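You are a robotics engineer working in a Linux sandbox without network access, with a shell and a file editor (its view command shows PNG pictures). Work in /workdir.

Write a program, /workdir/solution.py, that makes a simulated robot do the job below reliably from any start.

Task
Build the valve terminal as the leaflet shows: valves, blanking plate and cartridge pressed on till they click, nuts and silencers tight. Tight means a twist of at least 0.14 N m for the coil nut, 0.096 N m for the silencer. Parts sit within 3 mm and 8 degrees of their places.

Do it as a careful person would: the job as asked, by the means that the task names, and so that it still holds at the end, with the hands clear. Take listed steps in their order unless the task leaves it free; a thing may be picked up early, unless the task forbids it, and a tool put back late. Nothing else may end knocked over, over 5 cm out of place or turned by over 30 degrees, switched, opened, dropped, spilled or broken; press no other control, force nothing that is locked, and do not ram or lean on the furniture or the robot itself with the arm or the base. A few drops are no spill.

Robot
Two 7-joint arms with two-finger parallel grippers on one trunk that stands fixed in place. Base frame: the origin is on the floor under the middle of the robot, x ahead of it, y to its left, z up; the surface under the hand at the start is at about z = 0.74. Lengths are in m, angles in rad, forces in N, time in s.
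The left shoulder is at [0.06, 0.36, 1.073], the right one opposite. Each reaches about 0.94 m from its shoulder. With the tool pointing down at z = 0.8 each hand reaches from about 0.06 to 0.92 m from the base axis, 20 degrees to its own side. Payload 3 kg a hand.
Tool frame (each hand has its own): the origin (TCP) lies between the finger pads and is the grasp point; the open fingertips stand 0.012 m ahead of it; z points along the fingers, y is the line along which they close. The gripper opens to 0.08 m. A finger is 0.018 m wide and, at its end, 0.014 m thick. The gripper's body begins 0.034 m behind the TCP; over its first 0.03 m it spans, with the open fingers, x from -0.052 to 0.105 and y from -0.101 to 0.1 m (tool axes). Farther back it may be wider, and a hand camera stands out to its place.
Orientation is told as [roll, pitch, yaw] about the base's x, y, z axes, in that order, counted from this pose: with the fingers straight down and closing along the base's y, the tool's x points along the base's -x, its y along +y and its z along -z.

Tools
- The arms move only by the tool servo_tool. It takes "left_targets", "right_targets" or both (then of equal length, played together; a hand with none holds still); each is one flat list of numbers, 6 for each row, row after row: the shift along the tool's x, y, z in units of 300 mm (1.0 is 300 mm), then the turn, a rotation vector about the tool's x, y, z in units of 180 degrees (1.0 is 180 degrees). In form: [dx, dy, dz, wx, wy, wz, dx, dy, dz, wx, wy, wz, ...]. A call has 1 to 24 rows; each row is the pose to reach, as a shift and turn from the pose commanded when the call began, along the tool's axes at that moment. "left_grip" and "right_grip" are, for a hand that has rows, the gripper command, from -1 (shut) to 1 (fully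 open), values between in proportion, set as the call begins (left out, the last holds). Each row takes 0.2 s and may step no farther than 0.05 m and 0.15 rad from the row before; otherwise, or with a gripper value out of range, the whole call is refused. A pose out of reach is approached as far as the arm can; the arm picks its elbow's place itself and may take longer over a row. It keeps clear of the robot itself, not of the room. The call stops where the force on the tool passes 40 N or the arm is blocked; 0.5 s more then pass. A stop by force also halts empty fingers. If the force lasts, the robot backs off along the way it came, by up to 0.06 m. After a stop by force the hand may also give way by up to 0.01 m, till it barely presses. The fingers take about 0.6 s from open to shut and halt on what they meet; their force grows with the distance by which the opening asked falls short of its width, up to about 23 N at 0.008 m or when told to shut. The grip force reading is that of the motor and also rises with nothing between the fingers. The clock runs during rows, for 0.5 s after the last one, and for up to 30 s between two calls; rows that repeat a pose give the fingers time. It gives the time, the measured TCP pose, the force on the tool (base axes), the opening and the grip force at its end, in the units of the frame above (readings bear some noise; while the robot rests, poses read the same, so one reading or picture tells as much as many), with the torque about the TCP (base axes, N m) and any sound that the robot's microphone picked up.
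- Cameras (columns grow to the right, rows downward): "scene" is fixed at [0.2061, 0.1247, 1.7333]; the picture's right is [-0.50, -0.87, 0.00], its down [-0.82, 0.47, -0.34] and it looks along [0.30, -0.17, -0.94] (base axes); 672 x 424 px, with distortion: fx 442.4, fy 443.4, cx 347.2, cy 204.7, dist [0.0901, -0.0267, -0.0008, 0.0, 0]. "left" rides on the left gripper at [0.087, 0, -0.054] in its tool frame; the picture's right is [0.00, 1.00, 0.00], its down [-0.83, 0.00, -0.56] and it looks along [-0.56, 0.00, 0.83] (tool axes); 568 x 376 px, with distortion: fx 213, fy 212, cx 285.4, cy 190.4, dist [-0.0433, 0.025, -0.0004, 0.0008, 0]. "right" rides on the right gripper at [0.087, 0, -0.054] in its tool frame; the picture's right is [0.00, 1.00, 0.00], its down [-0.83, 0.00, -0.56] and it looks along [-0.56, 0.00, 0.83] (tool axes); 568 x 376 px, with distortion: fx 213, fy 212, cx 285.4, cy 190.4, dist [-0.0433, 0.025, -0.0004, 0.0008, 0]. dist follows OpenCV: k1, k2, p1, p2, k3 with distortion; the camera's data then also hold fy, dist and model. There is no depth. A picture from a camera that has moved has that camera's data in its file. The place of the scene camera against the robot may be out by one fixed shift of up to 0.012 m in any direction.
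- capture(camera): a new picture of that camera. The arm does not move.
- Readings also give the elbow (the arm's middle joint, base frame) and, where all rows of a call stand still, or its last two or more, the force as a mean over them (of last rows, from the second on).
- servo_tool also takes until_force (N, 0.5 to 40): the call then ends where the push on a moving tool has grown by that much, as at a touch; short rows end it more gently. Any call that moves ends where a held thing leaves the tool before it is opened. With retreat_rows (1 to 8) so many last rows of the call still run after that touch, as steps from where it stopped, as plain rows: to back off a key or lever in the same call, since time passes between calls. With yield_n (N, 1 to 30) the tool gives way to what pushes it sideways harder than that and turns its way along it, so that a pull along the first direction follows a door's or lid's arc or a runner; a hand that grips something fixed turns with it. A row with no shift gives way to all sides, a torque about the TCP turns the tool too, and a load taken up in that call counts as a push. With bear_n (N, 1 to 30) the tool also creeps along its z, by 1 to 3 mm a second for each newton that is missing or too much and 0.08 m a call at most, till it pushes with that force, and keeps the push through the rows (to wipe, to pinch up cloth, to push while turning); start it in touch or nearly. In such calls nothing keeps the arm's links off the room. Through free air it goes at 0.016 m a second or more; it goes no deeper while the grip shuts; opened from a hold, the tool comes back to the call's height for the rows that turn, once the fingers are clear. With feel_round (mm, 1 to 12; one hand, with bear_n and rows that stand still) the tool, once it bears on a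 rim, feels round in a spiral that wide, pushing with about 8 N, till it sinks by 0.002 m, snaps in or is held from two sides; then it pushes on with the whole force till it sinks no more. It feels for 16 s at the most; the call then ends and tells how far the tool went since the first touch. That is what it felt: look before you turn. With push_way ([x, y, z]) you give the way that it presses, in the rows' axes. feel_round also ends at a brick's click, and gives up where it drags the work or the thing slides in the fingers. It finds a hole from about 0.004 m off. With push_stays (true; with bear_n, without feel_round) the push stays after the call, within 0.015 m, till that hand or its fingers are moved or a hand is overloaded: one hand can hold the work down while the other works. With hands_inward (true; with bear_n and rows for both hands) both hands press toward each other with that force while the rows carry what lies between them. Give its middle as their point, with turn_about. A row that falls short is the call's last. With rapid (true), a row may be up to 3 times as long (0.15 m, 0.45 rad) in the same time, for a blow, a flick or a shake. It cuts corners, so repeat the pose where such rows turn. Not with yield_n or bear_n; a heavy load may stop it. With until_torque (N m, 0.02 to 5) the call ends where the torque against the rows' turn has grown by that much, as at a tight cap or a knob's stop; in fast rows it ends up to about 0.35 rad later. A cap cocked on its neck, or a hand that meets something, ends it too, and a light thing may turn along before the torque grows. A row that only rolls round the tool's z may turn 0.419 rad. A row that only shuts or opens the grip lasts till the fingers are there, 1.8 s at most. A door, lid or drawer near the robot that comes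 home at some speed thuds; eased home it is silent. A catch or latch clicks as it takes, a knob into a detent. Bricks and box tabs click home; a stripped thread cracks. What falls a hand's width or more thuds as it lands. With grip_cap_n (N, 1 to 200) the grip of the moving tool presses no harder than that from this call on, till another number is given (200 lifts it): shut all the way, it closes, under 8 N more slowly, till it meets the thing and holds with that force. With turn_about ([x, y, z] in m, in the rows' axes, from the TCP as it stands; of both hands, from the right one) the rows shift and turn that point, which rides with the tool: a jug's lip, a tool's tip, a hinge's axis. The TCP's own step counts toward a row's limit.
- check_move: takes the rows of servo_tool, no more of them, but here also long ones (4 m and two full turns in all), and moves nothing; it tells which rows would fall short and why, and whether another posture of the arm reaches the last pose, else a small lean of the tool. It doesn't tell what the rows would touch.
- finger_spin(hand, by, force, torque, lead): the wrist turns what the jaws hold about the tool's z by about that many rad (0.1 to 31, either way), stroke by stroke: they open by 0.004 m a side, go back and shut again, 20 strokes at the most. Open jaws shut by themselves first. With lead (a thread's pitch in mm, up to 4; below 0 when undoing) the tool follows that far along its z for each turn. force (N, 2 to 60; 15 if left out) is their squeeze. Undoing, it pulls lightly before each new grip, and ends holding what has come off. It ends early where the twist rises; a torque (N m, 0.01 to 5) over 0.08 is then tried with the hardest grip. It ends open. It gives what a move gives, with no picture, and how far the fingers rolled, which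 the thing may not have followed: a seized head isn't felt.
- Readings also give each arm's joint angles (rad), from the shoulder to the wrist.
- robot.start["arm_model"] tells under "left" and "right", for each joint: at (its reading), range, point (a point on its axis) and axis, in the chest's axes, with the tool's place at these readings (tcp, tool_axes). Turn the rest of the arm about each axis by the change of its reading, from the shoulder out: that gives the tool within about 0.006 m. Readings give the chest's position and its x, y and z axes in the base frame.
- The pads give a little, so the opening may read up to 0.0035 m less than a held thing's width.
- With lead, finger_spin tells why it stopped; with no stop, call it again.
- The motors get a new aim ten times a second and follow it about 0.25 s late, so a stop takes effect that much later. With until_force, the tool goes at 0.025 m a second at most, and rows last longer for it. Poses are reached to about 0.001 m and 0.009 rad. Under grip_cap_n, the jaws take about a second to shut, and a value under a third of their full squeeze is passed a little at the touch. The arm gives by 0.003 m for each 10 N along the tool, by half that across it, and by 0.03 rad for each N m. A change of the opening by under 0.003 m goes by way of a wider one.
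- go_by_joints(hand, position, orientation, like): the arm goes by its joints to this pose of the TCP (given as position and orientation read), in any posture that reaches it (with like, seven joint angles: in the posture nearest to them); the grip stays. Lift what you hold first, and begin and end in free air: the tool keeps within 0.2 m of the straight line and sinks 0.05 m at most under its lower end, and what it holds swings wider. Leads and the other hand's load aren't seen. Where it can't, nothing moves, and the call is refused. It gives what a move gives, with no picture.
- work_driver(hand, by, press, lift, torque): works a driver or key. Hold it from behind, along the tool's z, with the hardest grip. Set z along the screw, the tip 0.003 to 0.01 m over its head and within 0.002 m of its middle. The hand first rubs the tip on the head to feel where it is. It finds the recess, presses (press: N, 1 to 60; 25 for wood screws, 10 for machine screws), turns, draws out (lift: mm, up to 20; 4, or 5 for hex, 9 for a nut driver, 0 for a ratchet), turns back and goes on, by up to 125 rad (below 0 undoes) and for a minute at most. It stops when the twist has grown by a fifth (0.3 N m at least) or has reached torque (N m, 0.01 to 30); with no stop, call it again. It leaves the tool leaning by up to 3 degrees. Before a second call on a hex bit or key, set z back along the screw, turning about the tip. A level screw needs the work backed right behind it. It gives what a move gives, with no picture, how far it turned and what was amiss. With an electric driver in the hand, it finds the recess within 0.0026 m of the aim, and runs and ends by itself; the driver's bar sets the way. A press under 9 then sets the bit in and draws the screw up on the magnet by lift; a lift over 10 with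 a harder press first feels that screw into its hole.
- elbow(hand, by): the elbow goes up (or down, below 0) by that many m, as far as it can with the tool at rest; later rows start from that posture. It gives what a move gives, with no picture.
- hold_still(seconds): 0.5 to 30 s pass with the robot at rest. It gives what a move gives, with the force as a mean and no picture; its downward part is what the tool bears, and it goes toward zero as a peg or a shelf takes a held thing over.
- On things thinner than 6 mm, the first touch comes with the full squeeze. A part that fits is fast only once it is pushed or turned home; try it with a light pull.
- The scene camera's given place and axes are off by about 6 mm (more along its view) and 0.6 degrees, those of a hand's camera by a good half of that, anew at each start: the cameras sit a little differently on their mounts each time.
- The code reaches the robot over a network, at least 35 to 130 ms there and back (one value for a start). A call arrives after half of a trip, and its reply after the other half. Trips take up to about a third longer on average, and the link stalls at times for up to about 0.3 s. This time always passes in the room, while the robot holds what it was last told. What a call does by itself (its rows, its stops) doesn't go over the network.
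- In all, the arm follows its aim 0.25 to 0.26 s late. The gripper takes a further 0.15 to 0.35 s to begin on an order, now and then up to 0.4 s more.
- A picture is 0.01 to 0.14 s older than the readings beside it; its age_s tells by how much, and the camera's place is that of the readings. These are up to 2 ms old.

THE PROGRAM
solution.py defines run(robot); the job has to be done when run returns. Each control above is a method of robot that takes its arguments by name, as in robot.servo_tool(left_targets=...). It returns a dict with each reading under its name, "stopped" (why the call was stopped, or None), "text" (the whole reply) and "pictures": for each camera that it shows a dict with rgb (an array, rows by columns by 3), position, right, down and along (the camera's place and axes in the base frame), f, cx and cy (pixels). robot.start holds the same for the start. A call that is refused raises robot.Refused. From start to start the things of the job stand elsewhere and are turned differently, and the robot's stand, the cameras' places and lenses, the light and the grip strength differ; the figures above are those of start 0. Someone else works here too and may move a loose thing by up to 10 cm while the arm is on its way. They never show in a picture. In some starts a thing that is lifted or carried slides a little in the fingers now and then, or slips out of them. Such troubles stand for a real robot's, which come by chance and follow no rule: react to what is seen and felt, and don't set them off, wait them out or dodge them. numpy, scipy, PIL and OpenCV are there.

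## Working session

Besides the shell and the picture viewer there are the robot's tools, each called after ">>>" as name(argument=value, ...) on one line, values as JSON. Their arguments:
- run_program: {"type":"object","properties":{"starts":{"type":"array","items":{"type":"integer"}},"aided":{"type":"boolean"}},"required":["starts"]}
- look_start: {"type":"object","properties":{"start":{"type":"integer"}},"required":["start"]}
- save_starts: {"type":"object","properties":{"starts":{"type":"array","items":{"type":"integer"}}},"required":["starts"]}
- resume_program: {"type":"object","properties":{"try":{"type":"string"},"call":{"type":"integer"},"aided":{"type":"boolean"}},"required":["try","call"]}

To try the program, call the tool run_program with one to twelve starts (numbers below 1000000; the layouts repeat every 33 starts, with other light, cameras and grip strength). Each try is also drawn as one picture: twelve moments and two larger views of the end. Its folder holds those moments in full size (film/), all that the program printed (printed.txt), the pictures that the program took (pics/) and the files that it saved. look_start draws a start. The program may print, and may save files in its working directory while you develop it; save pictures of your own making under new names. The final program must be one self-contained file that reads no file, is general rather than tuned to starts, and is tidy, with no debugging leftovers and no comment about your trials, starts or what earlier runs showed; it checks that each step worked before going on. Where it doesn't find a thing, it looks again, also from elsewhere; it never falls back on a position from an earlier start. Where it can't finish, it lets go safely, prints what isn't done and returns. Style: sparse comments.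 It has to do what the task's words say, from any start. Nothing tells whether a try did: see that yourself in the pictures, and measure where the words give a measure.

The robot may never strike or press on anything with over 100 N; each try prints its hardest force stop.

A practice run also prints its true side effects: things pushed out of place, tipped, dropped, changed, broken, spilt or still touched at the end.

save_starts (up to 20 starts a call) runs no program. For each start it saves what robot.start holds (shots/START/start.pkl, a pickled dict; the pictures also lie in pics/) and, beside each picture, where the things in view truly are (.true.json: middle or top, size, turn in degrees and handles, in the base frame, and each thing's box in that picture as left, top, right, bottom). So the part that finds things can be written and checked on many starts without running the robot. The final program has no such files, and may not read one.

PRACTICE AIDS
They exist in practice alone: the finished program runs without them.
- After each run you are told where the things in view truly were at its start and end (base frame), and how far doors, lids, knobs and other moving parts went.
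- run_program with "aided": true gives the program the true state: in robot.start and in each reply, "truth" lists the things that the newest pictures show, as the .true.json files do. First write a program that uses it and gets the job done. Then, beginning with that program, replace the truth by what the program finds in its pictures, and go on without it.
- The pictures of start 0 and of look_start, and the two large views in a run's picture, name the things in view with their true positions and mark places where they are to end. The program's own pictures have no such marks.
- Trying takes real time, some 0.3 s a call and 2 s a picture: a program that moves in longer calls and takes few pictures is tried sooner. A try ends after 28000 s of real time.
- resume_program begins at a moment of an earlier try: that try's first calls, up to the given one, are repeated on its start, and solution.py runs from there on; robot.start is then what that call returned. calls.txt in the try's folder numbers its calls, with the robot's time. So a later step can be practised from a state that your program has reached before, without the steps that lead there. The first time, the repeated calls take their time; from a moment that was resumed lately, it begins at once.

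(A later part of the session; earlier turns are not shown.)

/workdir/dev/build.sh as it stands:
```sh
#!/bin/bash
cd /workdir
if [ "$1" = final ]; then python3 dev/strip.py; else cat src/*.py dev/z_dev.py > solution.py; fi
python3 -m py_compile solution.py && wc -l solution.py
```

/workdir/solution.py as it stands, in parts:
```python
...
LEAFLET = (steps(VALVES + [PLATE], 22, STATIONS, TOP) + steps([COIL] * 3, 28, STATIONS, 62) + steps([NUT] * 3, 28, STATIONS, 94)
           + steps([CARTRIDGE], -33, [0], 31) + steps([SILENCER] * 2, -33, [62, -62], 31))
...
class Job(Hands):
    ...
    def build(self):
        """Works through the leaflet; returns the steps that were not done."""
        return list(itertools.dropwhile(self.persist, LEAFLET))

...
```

>>> run_program(starts=[9,15,17,18,12,20,5,4,24,26,28,29], aided=true)

```text
start 9: the program ran to its end; ended at 36 s after 23 calls; force stops 0; side effects: none; picture: runs/018_start9/film.png
truly, at the start (base frame, m): solenoid coil middle [0.528, -0.042, 0.761], turned 56.0 degrees; solenoid coil middle [0.522, -0.123, 0.76], turned 21.0 degrees; solenoid coil middle [0.843, -0.222, 0.764], turned 55.0 degrees; red valve middle [0.819, 0.219, 0.781], turned 78.0 degrees; yellow valve middle [0.839, 0.133, 0.781], turned -130.0 degrees; green valve middle [0.675, 0.228, 0.781], turned -34.0 degrees; coil nut middle [0.684, 0.305, 0.746], turned 117.0 degrees; coil nut middle [0.651, 0.089, 0.754], turned -91.0 degrees; coil nut middle [0.686, -0.144, 0.754], turned 102.0 degrees; blanking plate middle [0.565, 0.245, 0.756], turned -10.0 degrees; silencer middle [0.729, 0.178, 0.766], turned -55.0 degrees; silencer middle [0.563, 0.08, 0.766], turned -34.0 degrees; supply cartridge middle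 [0.776, -0.189, 0.763], turned 106.0 degrees; lab shirt middle [0.657, 0.491, 0.79]; valve kit board middle [0.706, 0.01, 0.748], turned -90.0 degrees; valve manifold middle [0.741, 0.01, 0.77], turned -90.0 degrees
truly, at the end (base frame, m): solenoid coil middle [0.528, -0.042, 0.761], turned 56.0 degrees; solenoid coil middle [0.522, -0.123, 0.76], turned 21.0 degrees; solenoid coil middle [0.843, -0.222, 0.764], turned 55.0 degrees; red valve middle [0.819, 0.219, 0.781], turned 78.0 degrees; yellow valve middle [0.839, 0.133, 0.781], turned -130.0 degrees; green valve middle [0.675, 0.228, 0.781], turned -34.0 degrees; coil nut middle [0.684, 0.305, 0.746], turned 117.0 degrees; coil nut middle [0.651, 0.089, 0.754], turned -91.0 degrees; coil nut middle [0.686, -0.144, 0.754], turned 102.0 degrees; blanking plate middle [0.565, 0.245, 0.756], turned -10.0 degrees; silencer middle [0.729, 0.178, 0.766], turned -55.0 degrees; silencer middle [0.563, 0.08, 0.766], turned -34.0 degrees; supply cartridge middle [0.776, -0.189, 0.763], turned 106.0 degrees; valve kit board middle [0.706, 0.01, 0.748], turned -90.0 degrees; valve manifold middle [0.741, 0.01, 0.77], turned -90.0 degrees; folded lab shirt middle [0.705, -0.444, 0.769], turned -89.0 degrees
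CRASH t, LEAFLET))
  File "solution.py", line 1765, in persist
    if (step in self.fitted or self.place(step)) and self.fasten(step):
                               ~~~~~~~~~~^^^^^^
  File "solution.py", line 1702, in place
    plan = self.next_plan(step)
  File "solution.py", line 1659, in next_plan
    rescue, parts = self.rescue_plan(), [part for part in self.loose if part.kind is step.kind]
                    ~~~~~~~~~~~~~~~~^^
  File "solution.py", line 1635, in rescue_plan
    last = max(k for k, step in enumerate(todo) if step.kind is part.kind)
ValueError: max() iterable argument is empty

sim 36 s, cpu 31 s, 23 calls

start 15: the program ran to its end; ended at 32 s after 22 calls; force stops 0; side effects: none; picture: runs/018_start15/film.png
truly, at the start (base frame, m): solenoid coil middle [0.696, -0.173, 0.764], turned -62.0 degrees; solenoid coil middle [0.446, -0.165, 0.764], turned 153.0 degrees; solenoid coil middle [0.557, -0.276, 0.764], turned 40.0 degrees; red valve middle [0.468, -0.098, 0.781], turned -88.0 degrees; yellow valve middle [0.398, 0.059, 0.781], turned -76.0 degrees; green valve middle [0.696, -0.046, 0.781], turned 80.0 degrees; coil nut middle [0.393, -0.077, 0.754], turned 138.0 degrees; coil nut middle [0.442, -0.03, 0.754], turned 83.0 degrees; coil nut middle [0.382, -0.322, 0.75], turned -81.0 degrees; blanking plate middle [0.535, 0.096, 0.756], turned -70.0 degrees; silencer middle [0.49, 0.209, 0.759], turned 162.0 degrees; silencer middle [0.699, -0.318, 0.766], turned -21.0 degrees; supply cartridge middle [0.364, -0.018, 0.756], turned 97.0 degrees; valve manifold middle [0.591, -0.09, 0.77], turned -90.0 degrees; valve kit board middle [0.556, -0.09, 0.748], turned -90.0 degrees; folded lab shirt middle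 [0.555, -0.544, 0.769], turned -89.0 degrees
truly, at the end (base frame, m): solenoid coil middle [0.696, -0.173, 0.764], turned -62.0 degrees; solenoid coil middle [0.446, -0.165, 0.764], turned 153.0 degrees; red valve middle [0.468, -0.098, 0.781], turned -88.0 degrees; yellow valve middle [0.398, 0.059, 0.781], turned -76.0 degrees; green valve middle [0.696, -0.046, 0.781], turned 80.0 degrees; coil nut middle [0.393, -0.077, 0.754], turned 138.0 degrees; coil nut middle [0.442, -0.03, 0.754], turned 83.0 degrees; coil nut middle [0.382, -0.322, 0.75], turned -81.0 degrees; blanking plate middle [0.535, 0.096, 0.756], turned -70.0 degrees; silencer middle [0.49, 0.209, 0.759], turned 162.0 degrees; silencer middle [0.699, -0.318, 0.766], turned -21.0 degrees; supply cartridge middle [0.364, -0.018, 0.756], turned 97.0 degrees; valve kit board middle [0.556, -0.09, 0.748], turned -90.0 degrees; valve manifold middle [0.591, -0.09, 0.77], turned -90.0 degrees; folded lab shirt middle [0.555, -0.544, 0.769], turned -89.0 degrees; folded lab shirt middle [0.572, -0.539, 0.749], turned -91.0 degrees
CRASH t, LEAFLET))
  File "solution.py", line 1765, in persist
    if (step in self.fitted or self.place(step)) and self.fasten(step):
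                               ~~~~~~~~~~^^^^^^
  File "solution.py", line 1702, in place
    plan = self.next_plan(step)
  File "solution.py", line 1659, in next_plan
    rescue, parts = self.rescue_plan(), [part for part in self.loose if part.kind is step.kind]
                    ~~~~~~~~~~~~~~~~^^
  File "solution.py", line 1635, in rescue_plan
    last = max(k for k, step in enumerate(todo) if step.kind is part.kind)
ValueError: max() iterable argument is empty

sim 32 s, cpu 36 s, 22 calls

start 17: the program ran to its end; ended at 32 s after 22 calls; force stops 0; side effects: none; picture: runs/018_start17/film.png
truly, at the start (base frame, m): solenoid coil middle [0.37, -0.165, 0.756], turned -169.0 degrees; solenoid coil middle [0.401, -0.078, 0.764], turned -2.0 degrees; solenoid coil middle [0.458, -0.326, 0.764], turned -142.0 degrees; red valve middle [0.708, 0.01, 0.781], turned 21.0 degrees; yellow valve middle [0.429, 0.098, 0.781], turned -90.0 degrees; green valve middle [0.398, 0.157, 0.781], turned -141.0 degrees; coil nut middle [0.377, 0.055, 0.746], turned -138.0 degrees; coil nut middle [0.449, -0.176, 0.754], turned -60.0 degrees; coil nut middle [0.46, -0.264, 0.754], turned -111.0 degrees; blanking plate middle [0.641, 0.124, 0.756], turned -32.0 degrees; silencer middle [0.707, -0.067, 0.766], turned 133.0 degrees; silencer middle [0.676, -0.282, 0.766], turned -136.0 degrees; supply cartridge middle [0.548, -0.258, 0.763], turned 123.0 degrees; folded lab shirt middle [0.555, -0.544, 0.769], turned -89.0 degrees; folded lab shirt middle [0.572, -0.539, 0.749], turned -91.0 degrees; lab shirt middle [0.507, 0.391, 0.79]
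truly, at the end (base frame, m): solenoid coil middle [0.37, -0.165, 0.756], turned -169.0 degrees; solenoid coil middle [0.401, -0.078, 0.764], turned -2.0 degrees; solenoid coil middle [0.458, -0.326, 0.764], turned -142.0 degrees; red valve middle [0.708, 0.01, 0.781], turned 21.0 degrees; yellow valve middle [0.429, 0.098, 0.781], turned -90.0 degrees; green valve middle [0.398, 0.157, 0.781], turned -141.0 degrees; coil nut middle [0.377, 0.055, 0.746], turned -138.0 degrees; coil nut middle [0.449, -0.176, 0.754], turned -60.0 degrees; coil nut middle [0.46, -0.264, 0.754], turned -111.0 degrees; blanking plate middle [0.641, 0.124, 0.756], turned -32.0 degrees; silencer middle [0.707, -0.067, 0.766], turned 133.0 degrees; silencer middle [0.676, -0.282, 0.766], turned -136.0 degrees; valve kit board middle [0.556, -0.09, 0.748], turned -90.0 degrees; valve manifold middle [0.591, -0.09, 0.77], turned -90.0 degrees; folded lab shirt middle [0.555, -0.544, 0.769], turned -89.0 degrees; folded lab shirt middle [0.572, -0.539, 0.749], turned -91.0 degrees
CRASH t, LEAFLET))
  File "solution.py", line 1765, in persist
    if (step in self.fitted or self.place(step)) and self.fasten(step):
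                               ~~~~~~~~~~^^^^^^
  File "solution.py", line 1702, in place
    plan = self.next_plan(step)
  File "solution.py", line 1659, in next_plan
    rescue, parts = self.rescue_plan(), [part for part in self.loose if part.kind is step.kind]
                    ~~~~~~~~~~~~~~~~^^
  File "solution.py", line 1635, in rescue_plan
    last = max(k for k, step in enumerate(todo) if step.kind is part.kind)
ValueError: max() iterable argument is empty

sim 31 s, cpu 35 s, 22 calls

start 18: the program ran to its end; ended at 35 s after 23 calls; force stops 0; side effects: none; picture: runs/018_start18/film.png
truly, at the start (base frame, m): solenoid coil middle [0.485, 0.056, 0.763], turned -135.0 degrees; solenoid coil middle [0.568, -0.175, 0.764], turned 133.0 degrees; solenoid coil middle [0.464, -0.08, 0.753], turned 85.0 degrees; red valve middle [0.529, 0.117, 0.781], turned -88.0 degrees; yellow valve middle [0.623, 0.141, 0.781], turned -169.0 degrees; green valve middle [0.699, 0.1, 0.781], turned -118.0 degrees; coil nut middle [0.773, 0.13, 0.754], turned 12.0 degrees; coil nut middle [0.721, 0.16, 0.754], turned 84.0 degrees; coil nut middle [0.637, 0.075, 0.754], turned 70.0 degrees; blanking plate middle [0.472, -0.007, 0.748], turned 167.0 degrees; silencer middle [0.593, -0.102, 0.766], turned 92.0 degrees; silencer middle [0.742, -0.321, 0.766], turned -166.0 degrees; supply cartridge middle [0.714, -0.286, 0.763], turned -73.0 degrees; lab shirt middle [0.607, 0.391, 0.79]; wash basket middle [0.721, 0.385, 0.77], turned 90.0 degrees; lab shirt middle [0.827, 0.392, 0.79]
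truly, at the end (base frame, m): solenoid coil middle [0.485, 0.056, 0.763], turned -135.0 degrees; solenoid coil middle [0.568, -0.175, 0.764], turned 133.0 degrees; solenoid coil middle [0.464, -0.08, 0.753], turned 85.0 degrees; red valve middle [0.529, 0.117, 0.781], turned -88.0 degrees; yellow valve middle [0.623, 0.141, 0.781], turned -169.0 degrees; green valve middle [0.699, 0.1, 0.781], turned -118.0 degrees; coil nut middle [0.773, 0.13, 0.754], turned 12.0 degrees; coil nut middle [0.721, 0.16, 0.754], turned 84.0 degrees; coil nut middle [0.637, 0.075, 0.754], turned 70.0 degrees; blanking plate middle [0.472, -0.007, 0.748], turned 167.0 degrees; silencer middle [0.593, -0.102, 0.766], turned 92.0 degrees; silencer middle [0.742, -0.321, 0.766], turned -166.0 degrees; supply cartridge middle [0.714, -0.286, 0.763], turned -73.0 degrees; valve kit board middle [0.656, -0.09, 0.748], turned -90.0 degrees; valve manifold middle [0.691, -0.09, 0.77], turned -90.0 degrees; lab shirt middle [0.607, 0.391, 0.79]
CRASH t, LEAFLET))
  File "solution.py", line 1765, in persist
    if (step in self.fitted or self.place(step)) and self.fasten(step):
                               ~~~~~~~~~~^^^^^^
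  File "solution.py", line 1702, in place
    plan = self.next_plan(step)
  File "solution.py", line 1659, in next_plan
    rescue, parts = self.rescue_plan(), [part for part in self.loose if part.kind is step.kind]
                    ~~~~~~~~~~~~~~~~^^
  File "solution.py", line 1635, in rescue_plan
    last = max(k for k, step in enumerate(todo) if step.kind is part.kind)
ValueError: max() iterable argument is empty

sim 35 s, cpu 29 s, 23 calls

start 12: the program ran to its end; ended at 36 s after 23 calls; force stops 0; side effects: none; picture: runs/018_start12/film.png
truly, at the start (base frame, m): solenoid coil middle [0.539, 0.076, 0.764], turned -137.0 degrees; solenoid coil middle [0.729, -0.204, 0.764], turned 35.0 degrees; solenoid coil middle [0.647, -0.232, 0.764], turned 171.0 degrees; red valve middle [0.718, 0.264, 0.781], turned 7.0 degrees; yellow valve middle [0.429, 0.126, 0.778], turned 115.0 degrees; green valve middle [0.493, -0.073, 0.781], turned 137.0 degrees; coil nut middle [0.756, -0.025, 0.754], turned -17.0 degrees; coil nut middle [0.446, 0.231, 0.754], turned -134.0 degrees; coil nut middle [0.418, -0.074, 0.746], turned 25.0 degrees; blanking plate middle [0.752, 0.205, 0.756], turned -61.0 degrees; silencer middle [0.564, 0.308, 0.759], turned -112.0 degrees; silencer middle [0.45, -0.132, 0.766], turned -149.0 degrees; supply cartridge middle [0.467, 0.05, 0.763], turned -81.0 degrees; lab shirt middle [0.557, 0.491, 0.79]; wash basket middle [0.671, 0.485, 0.77], turned 90.0 degrees; valve manifold middle [0.641, 0.01, 0.77], turned -90.0 degrees
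truly, at the end (base frame, m): solenoid coil middle [0.539, 0.076, 0.764], turned -137.0 degrees; solenoid coil middle [0.729, -0.204, 0.764], turned 35.0 degrees; solenoid coil middle [0.647, -0.232, 0.764], turned 171.0 degrees; red valve middle [0.718, 0.264, 0.781], turned 7.0 degrees; yellow valve middle [0.429, 0.126, 0.778], turned 115.0 degrees; green valve middle [0.493, -0.073, 0.781], turned 137.0 degrees; coil nut middle [0.756, -0.025, 0.754], turned -17.0 degrees; coil nut middle [0.446, 0.231, 0.754], turned -134.0 degrees; coil nut middle [0.418, -0.074, 0.746], turned 25.0 degrees; blanking plate middle [0.752, 0.205, 0.756], turned -61.0 degrees; silencer middle [0.564, 0.308, 0.759], turned -112.0 degrees; silencer middle [0.45, -0.132, 0.766], turned -149.0 degrees; supply cartridge middle [0.467, 0.05, 0.763], turned -81.0 degrees; valve kit board middle [0.606, 0.01, 0.748], turned -90.0 degrees; valve manifold middle [0.641, 0.01, 0.77], turned -90.0 degrees; folded lab shirt middle [0.605, -0.444, 0.769], turned -89.0 degrees
CRASH t, LEAFLET))
  File "solution.py", line 1765, in persist
    if (step in self.fitted or self.place(step)) and self.fasten(step):
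                               ~~~~~~~~~~^^^^^^
  File "solution.py", line 1702, in place
    plan = self.next_plan(step)
  File "solution.py", line 1659, in next_plan
    rescue, parts = self.rescue_plan(), [part for part in self.loose if part.kind is step.kind]
                    ~~~~~~~~~~~~~~~~^^
  File "solution.py", line 1635, in rescue_plan
    last = max(k for k, step in enumerate(todo) if step.kind is part.kind)
ValueError: max() iterable argument is empty

sim 36 s, cpu 31 s, 23 calls

start 20: the program ran to its end; ended at 35 s after 23 calls; force stops 0; side effects: none; picture: runs/018_start20/film.png
truly, at the start (base frame, m): solenoid coil middle [0.795, -0.144, 0.764], turned -165.0 degrees; solenoid coil middle [0.482, -0.254, 0.762], turned -95.0 degrees; solenoid coil middle [0.567, -0.266, 0.764], turned 145.0 degrees; red valve middle [0.658, 0.17, 0.781], turned 93.0 degrees; yellow valve middle [0.601, 0.075, 0.781], turned -94.0 degrees; green valve middle [0.79, 0.014, 0.781], turned 155.0 degrees; coil nut middle [0.589, 0.004, 0.754], turned -176.0 degrees; coil nut middle [0.476, -0.148, 0.746], turned -71.0 degrees; coil nut middle [0.57, -0.212, 0.754], turned 11.0 degrees; blanking plate middle [0.747, 0.121, 0.756], turned 117.0 degrees; silencer middle [0.52, -0.034, 0.766], turned -10.0 degrees; silencer middle [0.531, -0.111, 0.766], turned -88.0 degrees; supply cartridge middle [0.608, -0.151, 0.763], turned 171.0 degrees; valve manifold middle [0.691, -0.09, 0.77], turned -90.0 degrees; valve kit board middle [0.656, -0.09, 0.748], turned -90.0 degrees; folded lab shirt middle [0.655, -0.544, 0.769], turned -89.0 degrees
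truly, at the end (base frame, m): solenoid coil middle [0.795, -0.144, 0.764], turned -165.0 degrees; solenoid coil middle [0.482, -0.254, 0.762], turned -95.0 degrees; solenoid coil middle [0.567, -0.266, 0.764], turned 145.0 degrees; red valve middle [0.658, 0.17, 0.781], turned 93.0 degrees; yellow valve middle [0.601, 0.075, 0.781], turned -94.0 degrees; green valve middle [0.79, 0.014, 0.781], turned 155.0 degrees; coil nut middle [0.589, 0.004, 0.754], turned -176.0 degrees; coil nut middle [0.476, -0.148, 0.746], turned -71.0 degrees; coil nut middle [0.57, -0.212, 0.754], turned 11.0 degrees; blanking plate middle [0.747, 0.121, 0.756], turned 117.0 degrees; silencer middle [0.52, -0.034, 0.766], turned -10.0 degrees; silencer middle [0.531, -0.111, 0.766], turned -88.0 degrees; supply cartridge middle [0.608, -0.151, 0.763], turned 171.0 degrees; valve kit board middle [0.656, -0.09, 0.748], turned -90.0 degrees; valve manifold middle [0.691, -0.09, 0.77], turned -90.0 degrees; folded lab shirt middle [0.655, -0.544, 0.769], turned -89.0 degrees
CRASH t, LEAFLET))
  File "solution.py", line 1765, in persist
    if (step in self.fitted or self.place(step)) and self.fasten(step):
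                               ~~~~~~~~~~^^^^^^
  File "solution.py", line 1702, in place
    plan = self.next_plan(step)
  File "solution.py", line 1659, in next_plan
    rescue, parts = self.rescue_plan(), [part for part in self.loose if part.kind is step.kind]
                    ~~~~~~~~~~~~~~~~^^
  File "solution.py", line 1635, in rescue_plan
    last = max(k for k, step in enumerate(todo) if step.kind is part.kind)
ValueError: max() iterable argument is empty

sim 35 s, cpu 32 s, 23 calls

start 5: the program ran to its end; ended at 36 s after 23 calls; force stops 0; side effects: none; picture: runs/018_start5/film.png
truly, at the start (base frame, m): solenoid coil middle [0.855, -0.314, 0.764], turned 143.0 degrees; solenoid coil middle [0.678, -0.327, 0.764], turned 40.0 degrees; solenoid coil middle [0.854, -0.088, 0.764], turned -134.0 degrees; red valve middle [0.585, -0.122, 0.781], turned -17.0 degrees; yellow valve middle [0.665, 0.203, 0.778], turned 152.0 degrees; green valve middle [0.85, 0.09, 0.781], turned 110.0 degrees; coil nut middle [0.773, 0.13, 0.754], turned 131.0 degrees; coil nut middle [0.528, 0.087, 0.746], turned 47.0 degrees; coil nut middle [0.563, -0.265, 0.754], turned 46.0 degrees; blanking plate middle [0.574, 0.025, 0.756], turned -94.0 degrees; silencer middle [0.833, 0.046, 0.766], turned -95.0 degrees; silencer middle [0.654, -0.196, 0.766], turned -54.0 degrees; supply cartridge middle [0.527, -0.179, 0.756], turned 73.0 degrees; lab shirt middle [0.657, 0.391, 0.79]; valve kit board middle [0.706, -0.09, 0.748], turned -90.0 degrees; valve manifold middle [0.741, -0.09, 0.77], turned -90.0 degrees
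truly, at the end (base frame, m): solenoid coil middle [0.855, -0.314, 0.764], turned 143.0 degrees; solenoid coil middle [0.678, -0.327, 0.764], turned 40.0 degrees; solenoid coil middle [0.854, -0.088, 0.764], turned -134.0 degrees; red valve middle [0.585, -0.122, 0.781], turned -17.0 degrees; yellow valve middle [0.665, 0.203, 0.778], turned 152.0 degrees; green valve middle [0.85, 0.09, 0.781], turned 110.0 degrees; coil nut middle [0.773, 0.13, 0.754], turned 131.0 degrees; coil nut middle [0.528, 0.087, 0.746], turned 47.0 degrees; coil nut middle [0.563, -0.265, 0.754], turned 46.0 degrees; blanking plate middle [0.574, 0.025, 0.756], turned -94.0 degrees; silencer middle [0.833, 0.046, 0.766], turned -95.0 degrees; silencer middle [0.654, -0.196, 0.766], turned -54.0 degrees; supply cartridge middle [0.527, -0.179, 0.756], turned 73.0 degrees; valve kit board middle [0.706, -0.09, 0.748], turned -90.0 degrees; valve manifold middle [0.741, -0.09, 0.77], turned -90.0 degrees; lab shirt middle [0.657, 0.391, 0.79]
CRASH t, LEAFLET))
  File "solution.py", line 1765, in persist
    if (step in self.fitted or self.place(step)) and self.fasten(step):
                               ~~~~~~~~~~^^^^^^
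  File "solution.py", line 1702, in place
    plan = self.next_plan(step)
  File "solution.py", line 1659, in next_plan
    rescue, parts = self.rescue_plan(), [part for part in self.loose if part.kind is step.kind]
                    ~~~~~~~~~~~~~~~~^^
  File "solution.py", line 1635, in rescue_plan
    last = max(k for k, step in enumerate(todo) if step.kind is part.kind)
ValueError: max() iterable argument is empty

sim 35 s, cpu 29 s, 23 calls

start 4: the program ran to its end; ended at 33 s after 22 calls; force stops 0; side effects: none; picture: runs/018_start4/film.png
truly, at the start (base frame, m): solenoid coil middle [0.617, -0.023, 0.764], turned -176.0 degrees; solenoid coil middle [0.386, -0.191, 0.764], turned -116.0 degrees; solenoid coil middle [0.38, -0.274, 0.764], turned -123.0 degrees; red valve middle [0.395, -0.081, 0.781], turned 162.0 degrees; yellow valve middle [0.376, 0.019, 0.781], turned 96.0 degrees; green valve middle [0.296, -0.033, 0.781], turned 25.0 degrees; coil nut middle [0.316, -0.197, 0.754], turned -151.0 degrees; coil nut middle [0.441, 0.23, 0.754], turned -155.0 degrees; coil nut middle [0.524, -0.275, 0.754], turned 154.0 degrees; blanking plate middle [0.28, 0.156, 0.754], turned -80.0 degrees; silencer middle [0.301, 0.202, 0.766], turned -122.0 degrees; silencer middle [0.301, -0.284, 0.766], turned 83.0 degrees; supply cartridge middle [0.265, -0.116, 0.756], turned -115.0 degrees; valve manifold middle [0.491, -0.04, 0.77], turned -90.0 degrees; folded lab shirt middle [0.455, -0.494, 0.769], turned -89.0 degrees; folded lab shirt middle [0.472, -0.489, 0.749], turned -91.0 degrees
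truly, at the end (base frame, m): solenoid coil middle [0.617, -0.023, 0.764], turned -176.0 degrees; solenoid coil middle [0.386, -0.191, 0.764], turned -116.0 degrees; solenoid coil middle [0.38, -0.274, 0.764], turned -123.0 degrees; red valve middle [0.395, -0.081, 0.781], turned 162.0 degrees; yellow valve middle [0.376, 0.019, 0.781], turned 96.0 degrees; green valve middle [0.296, -0.033, 0.781], turned 25.0 degrees; coil nut middle [0.316, -0.197, 0.754], turned -151.0 degrees; coil nut middle [0.441, 0.23, 0.754], turned -155.0 degrees; coil nut middle [0.524, -0.275, 0.754], turned 154.0 degrees; blanking plate middle [0.28, 0.156, 0.754], turned -80.0 degrees; silencer middle [0.301, 0.202, 0.766], turned -122.0 degrees; silencer middle [0.301, -0.284, 0.766], turned 83.0 degrees; supply cartridge middle [0.265, -0.116, 0.756], turned -115.0 degrees; valve manifold middle [0.491, -0.04, 0.77], turned -90.0 degrees; valve kit board middle [0.456, -0.04, 0.748], turned -90.0 degrees; valve kit leaflet middle [0.757, -0.026, 0.873], turned -90.0 degrees
CRASH t, LEAFLET))
  File "solution.py", line 1765, in persist
    if (step in self.fitted or self.place(step)) and self.fasten(step):
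                               ~~~~~~~~~~^^^^^^
  File "solution.py", line 1702, in place
    plan = self.next_plan(step)
  File "solution.py", line 1659, in next_plan
    rescue, parts = self.rescue_plan(), [part for part in self.loose if part.kind is step.kind]
                    ~~~~~~~~~~~~~~~~^^
  File "solution.py", line 1635, in rescue_plan
    last = max(k for k, step in enumerate(todo) if step.kind is part.kind)
ValueError: max() iterable argument is empty

sim 32 s, cpu 31 s, 22 calls

start 24: the program ran to its end; ended at 32 s after 22 calls; force stops 0; side effects: none; picture: runs/018_start24/film.png
truly, at the start (base frame, m): solenoid coil middle [0.802, -0.289, 0.764], turned -55.0 degrees; solenoid coil middle [0.571, -0.269, 0.764], turned 11.0 degrees; solenoid coil middle [0.591, -0.02, 0.764], turned 61.0 degrees; red valve middle [0.5, 0.049, 0.781], turned -98.0 degrees; yellow valve middle [0.499, -0.159, 0.781], turned -149.0 degrees; green valve middle [0.689, 0.116, 0.781], turned 77.0 degrees; coil nut middle [0.779, -0.163, 0.754], turned -151.0 degrees; coil nut middle [0.734, -0.303, 0.754], turned -45.0 degrees; coil nut middle [0.486, 0.168, 0.751], turned 90.0 degrees; blanking plate middle [0.476, -0.038, 0.754], turned -53.0 degrees; silencer middle [0.468, -0.109, 0.759], turned -12.0 degrees; silencer middle [0.666, -0.279, 0.766], turned 130.0 degrees; supply cartridge middle [0.504, -0.265, 0.763], turned 149.0 degrees; valve kit board middle [0.656, -0.09, 0.748], turned -90.0 degrees; valve manifold middle [0.691, -0.09, 0.77], turned -90.0 degrees; folded lab shirt middle [0.655, -0.544, 0.769], turned -89.0 degrees
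truly, at the end (base frame, m): solenoid coil middle [0.802, -0.289, 0.764], turned -55.0 degrees; solenoid coil middle [0.571, -0.269, 0.764], turned 11.0 degrees; solenoid coil middle [0.591, -0.02, 0.764], turned 61.0 degrees; red valve middle [0.5, 0.049, 0.781], turned -98.0 degrees; yellow valve middle [0.499, -0.159, 0.781], turned -149.0 degrees; green valve middle [0.689, 0.116, 0.781], turned 77.0 degrees; coil nut middle [0.779, -0.163, 0.754], turned -151.0 degrees; coil nut middle [0.734, -0.303, 0.754], turned -45.0 degrees; coil nut middle [0.486, 0.168, 0.751], turned 90.0 degrees; blanking plate middle [0.476, -0.038, 0.754], turned -53.0 degrees; silencer middle [0.468, -0.109, 0.759], turned -12.0 degrees; silencer middle [0.666, -0.279, 0.766], turned 130.0 degrees; supply cartridge middle [0.504, -0.265, 0.763], turned 149.0 degrees; valve kit board middle [0.656, -0.09, 0.748], turned -90.0 degrees; valve manifold middle [0.691, -0.09, 0.77], turned -90.0 degrees; folded lab shirt middle [0.655, -0.544, 0.769], turned -89.0 degrees
CRASH t, LEAFLET))
  File "solution.py", line 1765, in persist
    if (step in self.fitted or self.place(step)) and self.fasten(step):
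                               ~~~~~~~~~~^^^^^^
  File "solution.py", line 1702, in place
    plan = self.next_plan(step)
  File "solution.py", line 1659, in next_plan
    rescue, parts = self.rescue_plan(), [part for part in self.loose if part.kind is step.kind]
                    ~~~~~~~~~~~~~~~~^^
  File "solution.py", line 1635, in rescue_plan
    last = max(k for k, step in enumerate(todo) if step.kind is part.kind)
ValueError: max() iterable argument is empty

sim 32 s, cpu 33 s, 22 calls

start 26: the program ran to its end; ended at 37 s after 24 calls; force stops 0; side effects: none; picture: runs/018_start26/film.png
truly, at the start (base frame, m): solenoid coil middle [0.725, -0.252, 0.764], turned 172.0 degrees; solenoid coil middle [0.564, -0.136, 0.764], turned -85.0 degrees; solenoid coil middle [0.52, -0.006, 0.764], turned 164.0 degrees; red valve middle [0.527, 0.253, 0.778], turned 141.0 degrees; yellow valve middle [0.505, 0.127, 0.781], turned -164.0 degrees; green valve middle [0.657, 0.263, 0.775], turned 101.0 degrees; coil nut middle [0.574, 0.071, 0.754], turned -73.0 degrees; coil nut middle [0.492, -0.219, 0.754], turned 97.0 degrees; coil nut middle [0.467, 0.231, 0.746], turned 116.0 degrees; blanking plate middle [0.767, 0.19, 0.756], turned 107.0 degrees; silencer middle [0.79, 0.099, 0.766], turned -10.0 degrees; silencer middle [0.598, -0.273, 0.766], turned 170.0 degrees; supply cartridge middle [0.638, 0.107, 0.763], turned 4.0 degrees; valve manifold middle [0.691, -0.04, 0.77], turned -90.0 degrees; valve kit board middle [0.656, -0.04, 0.748], turned -90.0 degrees; lab shirt middle [0.607, 0.442, 0.789]
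truly, at the end (base frame, m): solenoid coil middle [0.725, -0.252, 0.764], turned 172.0 degrees; solenoid coil middle [0.564, -0.136, 0.764], turned -85.0 degrees; solenoid coil middle [0.52, -0.006, 0.764], turned 164.0 degrees; red valve middle [0.527, 0.253, 0.778], turned 141.0 degrees; yellow valve middle [0.505, 0.127, 0.781], turned -164.0 degrees; green valve middle [0.657, 0.263, 0.775], turned 101.0 degrees; coil nut middle [0.574, 0.071, 0.754], turned -73.0 degrees; coil nut middle [0.492, -0.219, 0.754], turned 97.0 degrees; coil nut middle [0.467, 0.231, 0.746], turned 116.0 degrees; blanking plate middle [0.767, 0.19, 0.756], turned 107.0 degrees; silencer middle [0.79, 0.099, 0.766], turned -10.0 degrees; silencer middle [0.598, -0.273, 0.766], turned 170.0 degrees; supply cartridge middle [0.638, 0.107, 0.763], turned 4.0 degrees; valve kit board middle [0.656, -0.04, 0.748], turned -90.0 degrees; valve manifold middle [0.691, -0.04, 0.77], turned -90.0 degrees; folded lab shirt middle [0.655, -0.494, 0.769], turned -89.0 degrees
CRASH t, LEAFLET))
  File "solution.py", line 1765, in persist
    if (step in self.fitted or self.place(step)) and self.fasten(step):
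                               ~~~~~~~~~~^^^^^^
  File "solution.py", line 1702, in place
    plan = self.next_plan(step)
  File "solution.py", line 1659, in next_plan
    rescue, parts = self.rescue_plan(), [part for part in self.loose if part.kind is step.kind]
                    ~~~~~~~~~~~~~~~~^^
  File "solution.py", line 1635, in rescue_plan
    last = max(k for k, step in enumerate(todo) if step.kind is part.kind)
ValueError: max() iterable argument is empty

sim 36 s, cpu 27 s, 24 calls

start 28: the program ran to its end; ended at 34 s after 23 calls; force stops 0; side effects: none; picture: runs/018_start28/film.png
truly, at the start (base frame, m): solenoid coil middle [0.534, -0.179, 0.764], turned 86.0 degrees; solenoid coil middle [0.523, -0.108, 0.764], turned 146.0 degrees; solenoid coil middle [0.487, 0.027, 0.764], turned -10.0 degrees; red valve middle [0.545, 0.263, 0.781], turned -178.0 degrees; yellow valve middle [0.414, 0.056, 0.775], turned 14.0 degrees; green valve middle [0.424, 0.115, 0.777], turned 74.0 degrees; coil nut middle [0.537, -0.025, 0.754], turned -168.0 degrees; coil nut middle [0.412, 0.183, 0.746], turned -56.0 degrees; coil nut middle [0.413, -0.064, 0.746], turned -13.0 degrees; blanking plate middle [0.706, 0.256, 0.756], turned -74.0 degrees; silencer middle [0.621, 0.186, 0.766], turned -128.0 degrees; silencer middle [0.419, -0.144, 0.759], turned 90.0 degrees; supply cartridge middle [0.741, -0.007, 0.763], turned 18.0 degrees; lab shirt middle [0.557, 0.491, 0.79]; valve manifold middle [0.641, 0.01, 0.77], turned -90.0 degrees; valve kit board middle [0.606, 0.01, 0.748], turned -90.0 degrees
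truly, at the end (base frame, m): solenoid coil middle [0.534, -0.179, 0.764], turned 86.0 degrees; solenoid coil middle [0.523, -0.108, 0.764], turned 146.0 degrees; solenoid coil middle [0.487, 0.027, 0.764], turned -10.0 degrees; red valve middle [0.545, 0.263, 0.781], turned -178.0 degrees; yellow valve middle [0.414, 0.056, 0.775], turned 14.0 degrees; green valve middle [0.424, 0.115, 0.777], turned 74.0 degrees; coil nut middle [0.537, -0.025, 0.754], turned -168.0 degrees; coil nut middle [0.412, 0.183, 0.746], turned -56.0 degrees; coil nut middle [0.413, -0.064, 0.746], turned -13.0 degrees; blanking plate middle [0.706, 0.256, 0.756], turned -74.0 degrees; silencer middle [0.621, 0.186, 0.766], turned -128.0 degrees; silencer middle [0.419, -0.144, 0.759], turned 90.0 degrees; supply cartridge middle [0.741, -0.007, 0.763], turned 18.0 degrees; valve kit board middle [0.606, 0.01, 0.748], turned -90.0 degrees; valve manifold middle [0.641, 0.01, 0.77], turned -90.0 degrees; folded lab shirt middle [0.605, -0.444, 0.769], turned -89.0 degrees
CRASH t, LEAFLET))
  File "solution.py", line 1765, in persist
    if (step in self.fitted or self.place(step)) and self.fasten(step):
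                               ~~~~~~~~~~^^^^^^
  File "solution.py", line 1702, in place
    plan = self.next_plan(step)
  File "solution.py", line 1659, in next_plan
    rescue, parts = self.rescue_plan(), [part for part in self.loose if part.kind is step.kind]
                    ~~~~~~~~~~~~~~~~^^
  File "solution.py", line 1635, in rescue_plan
    last = max(k for k, step in enumerate(todo) if step.kind is part.kind)
ValueError: max() iterable argument is empty

sim 34 s, cpu 32 s, 23 calls

start 29: the program ran to its end; ended at 33 s after 23 calls; force stops 0; side effects: none; picture: runs/018_start29/film.png
truly, at the start (base frame, m): solenoid coil middle [0.497, 0.138, 0.764], turned 102.0 degrees; solenoid coil middle [0.408, -0.273, 0.764], turned -130.0 degrees; solenoid coil middle [0.631, -0.249, 0.764], turned -52.0 degrees; red valve middle [0.642, 0.198, 0.781], turned -90.0 degrees; yellow valve middle [0.408, 0.182, 0.781], turned -27.0 degrees; green valve middle [0.705, 0.204, 0.781], turned 160.0 degrees; coil nut middle [0.365, -0.194, 0.746], turned -29.0 degrees; coil nut middle [0.505, 0.057, 0.754], turned -115.0 degrees; coil nut middle [0.406, -0.058, 0.754], turned 140.0 degrees; blanking plate middle [0.453, 0.248, 0.755], turned -10.0 degrees; silencer middle [0.364, -0.013, 0.759], turned -178.0 degrees; silencer middle [0.705, 0.076, 0.766], turned 5.0 degrees; supply cartridge middle [0.696, -0.08, 0.763], turned -116.0 degrees; lab shirt middle [0.507, 0.441, 0.79]; valve manifold middle [0.591, -0.04, 0.77], turned -90.0 degrees; wash basket middle [0.621, 0.435, 0.77], turned 90.0 degrees
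truly, at the end (base frame, m): solenoid coil middle [0.497, 0.138, 0.764], turned 102.0 degrees; solenoid coil middle [0.408, -0.273, 0.764], turned -130.0 degrees; solenoid coil middle [0.631, -0.249, 0.764], turned -52.0 degrees; red valve middle [0.642, 0.198, 0.781], turned -90.0 degrees; yellow valve middle [0.408, 0.182, 0.781], turned -27.0 degrees; green valve middle [0.705, 0.204, 0.781], turned 160.0 degrees; coil nut middle [0.365, -0.194, 0.746], turned -29.0 degrees; coil nut middle [0.505, 0.057, 0.754], turned -115.0 degrees; coil nut middle [0.406, -0.058, 0.754], turned 140.0 degrees; blanking plate middle [0.453, 0.248, 0.755], turned -10.0 degrees; silencer middle [0.364, -0.013, 0.759], turned -178.0 degrees; silencer middle [0.705, 0.076, 0.766], turned 5.0 degrees; supply cartridge middle [0.696, -0.08, 0.763], turned -116.0 degrees; valve kit board middle [0.556, -0.04, 0.748], turned -90.0 degrees; valve manifold middle [0.591, -0.04, 0.77], turned -90.0 degrees; lab shirt middle [0.727, 0.441, 0.79]
CRASH t, LEAFLET))
  File "solution.py", line 1765, in persist
    if (step in self.fitted or self.place(step)) and self.fasten(step):
                               ~~~~~~~~~~^^^^^^
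  File "solution.py", line 1702, in place
    plan = self.next_plan(step)
  File "solution.py", line 1659, in next_plan
    rescue, parts = self.rescue_plan(), [part for part in self.loose if part.kind is step.kind]
                    ~~~~~~~~~~~~~~~~^^
  File "solution.py", line 1635, in rescue_plan
    last = max(k for k, step in enumerate(todo) if step.kind is part.kind)
ValueError: max() iterable argument is empty

sim 33 s, cpu 28 s, 23 calls
```

```bash
cd /workdir && cat > dev/short.sh <<'EOF'
#!/bin/bash
cd /workdir; dev/build.sh
sed -i "s/dropwhile(self.persist, LEAFLET))/dropwhile(self.persist, LEAFLET[:$1]))/" solution.py
EOF
chmod +x dev/short.sh; dev/short.sh 7; grep -n "dropwhile" solution.py; timeout 300 python3 dev/t_fake.py | tail -3
```

```text
1867 solution.py
1776:        return list(itertools.dropwhile(self.persist, LEAFLET[:7]))
plan coil None 0 right 2.22 [  74.7 -220.    15.8] 0.00 7.50 [ 28. -25.  62.]
The valve terminal is built.
95 calls 53.432109894
```

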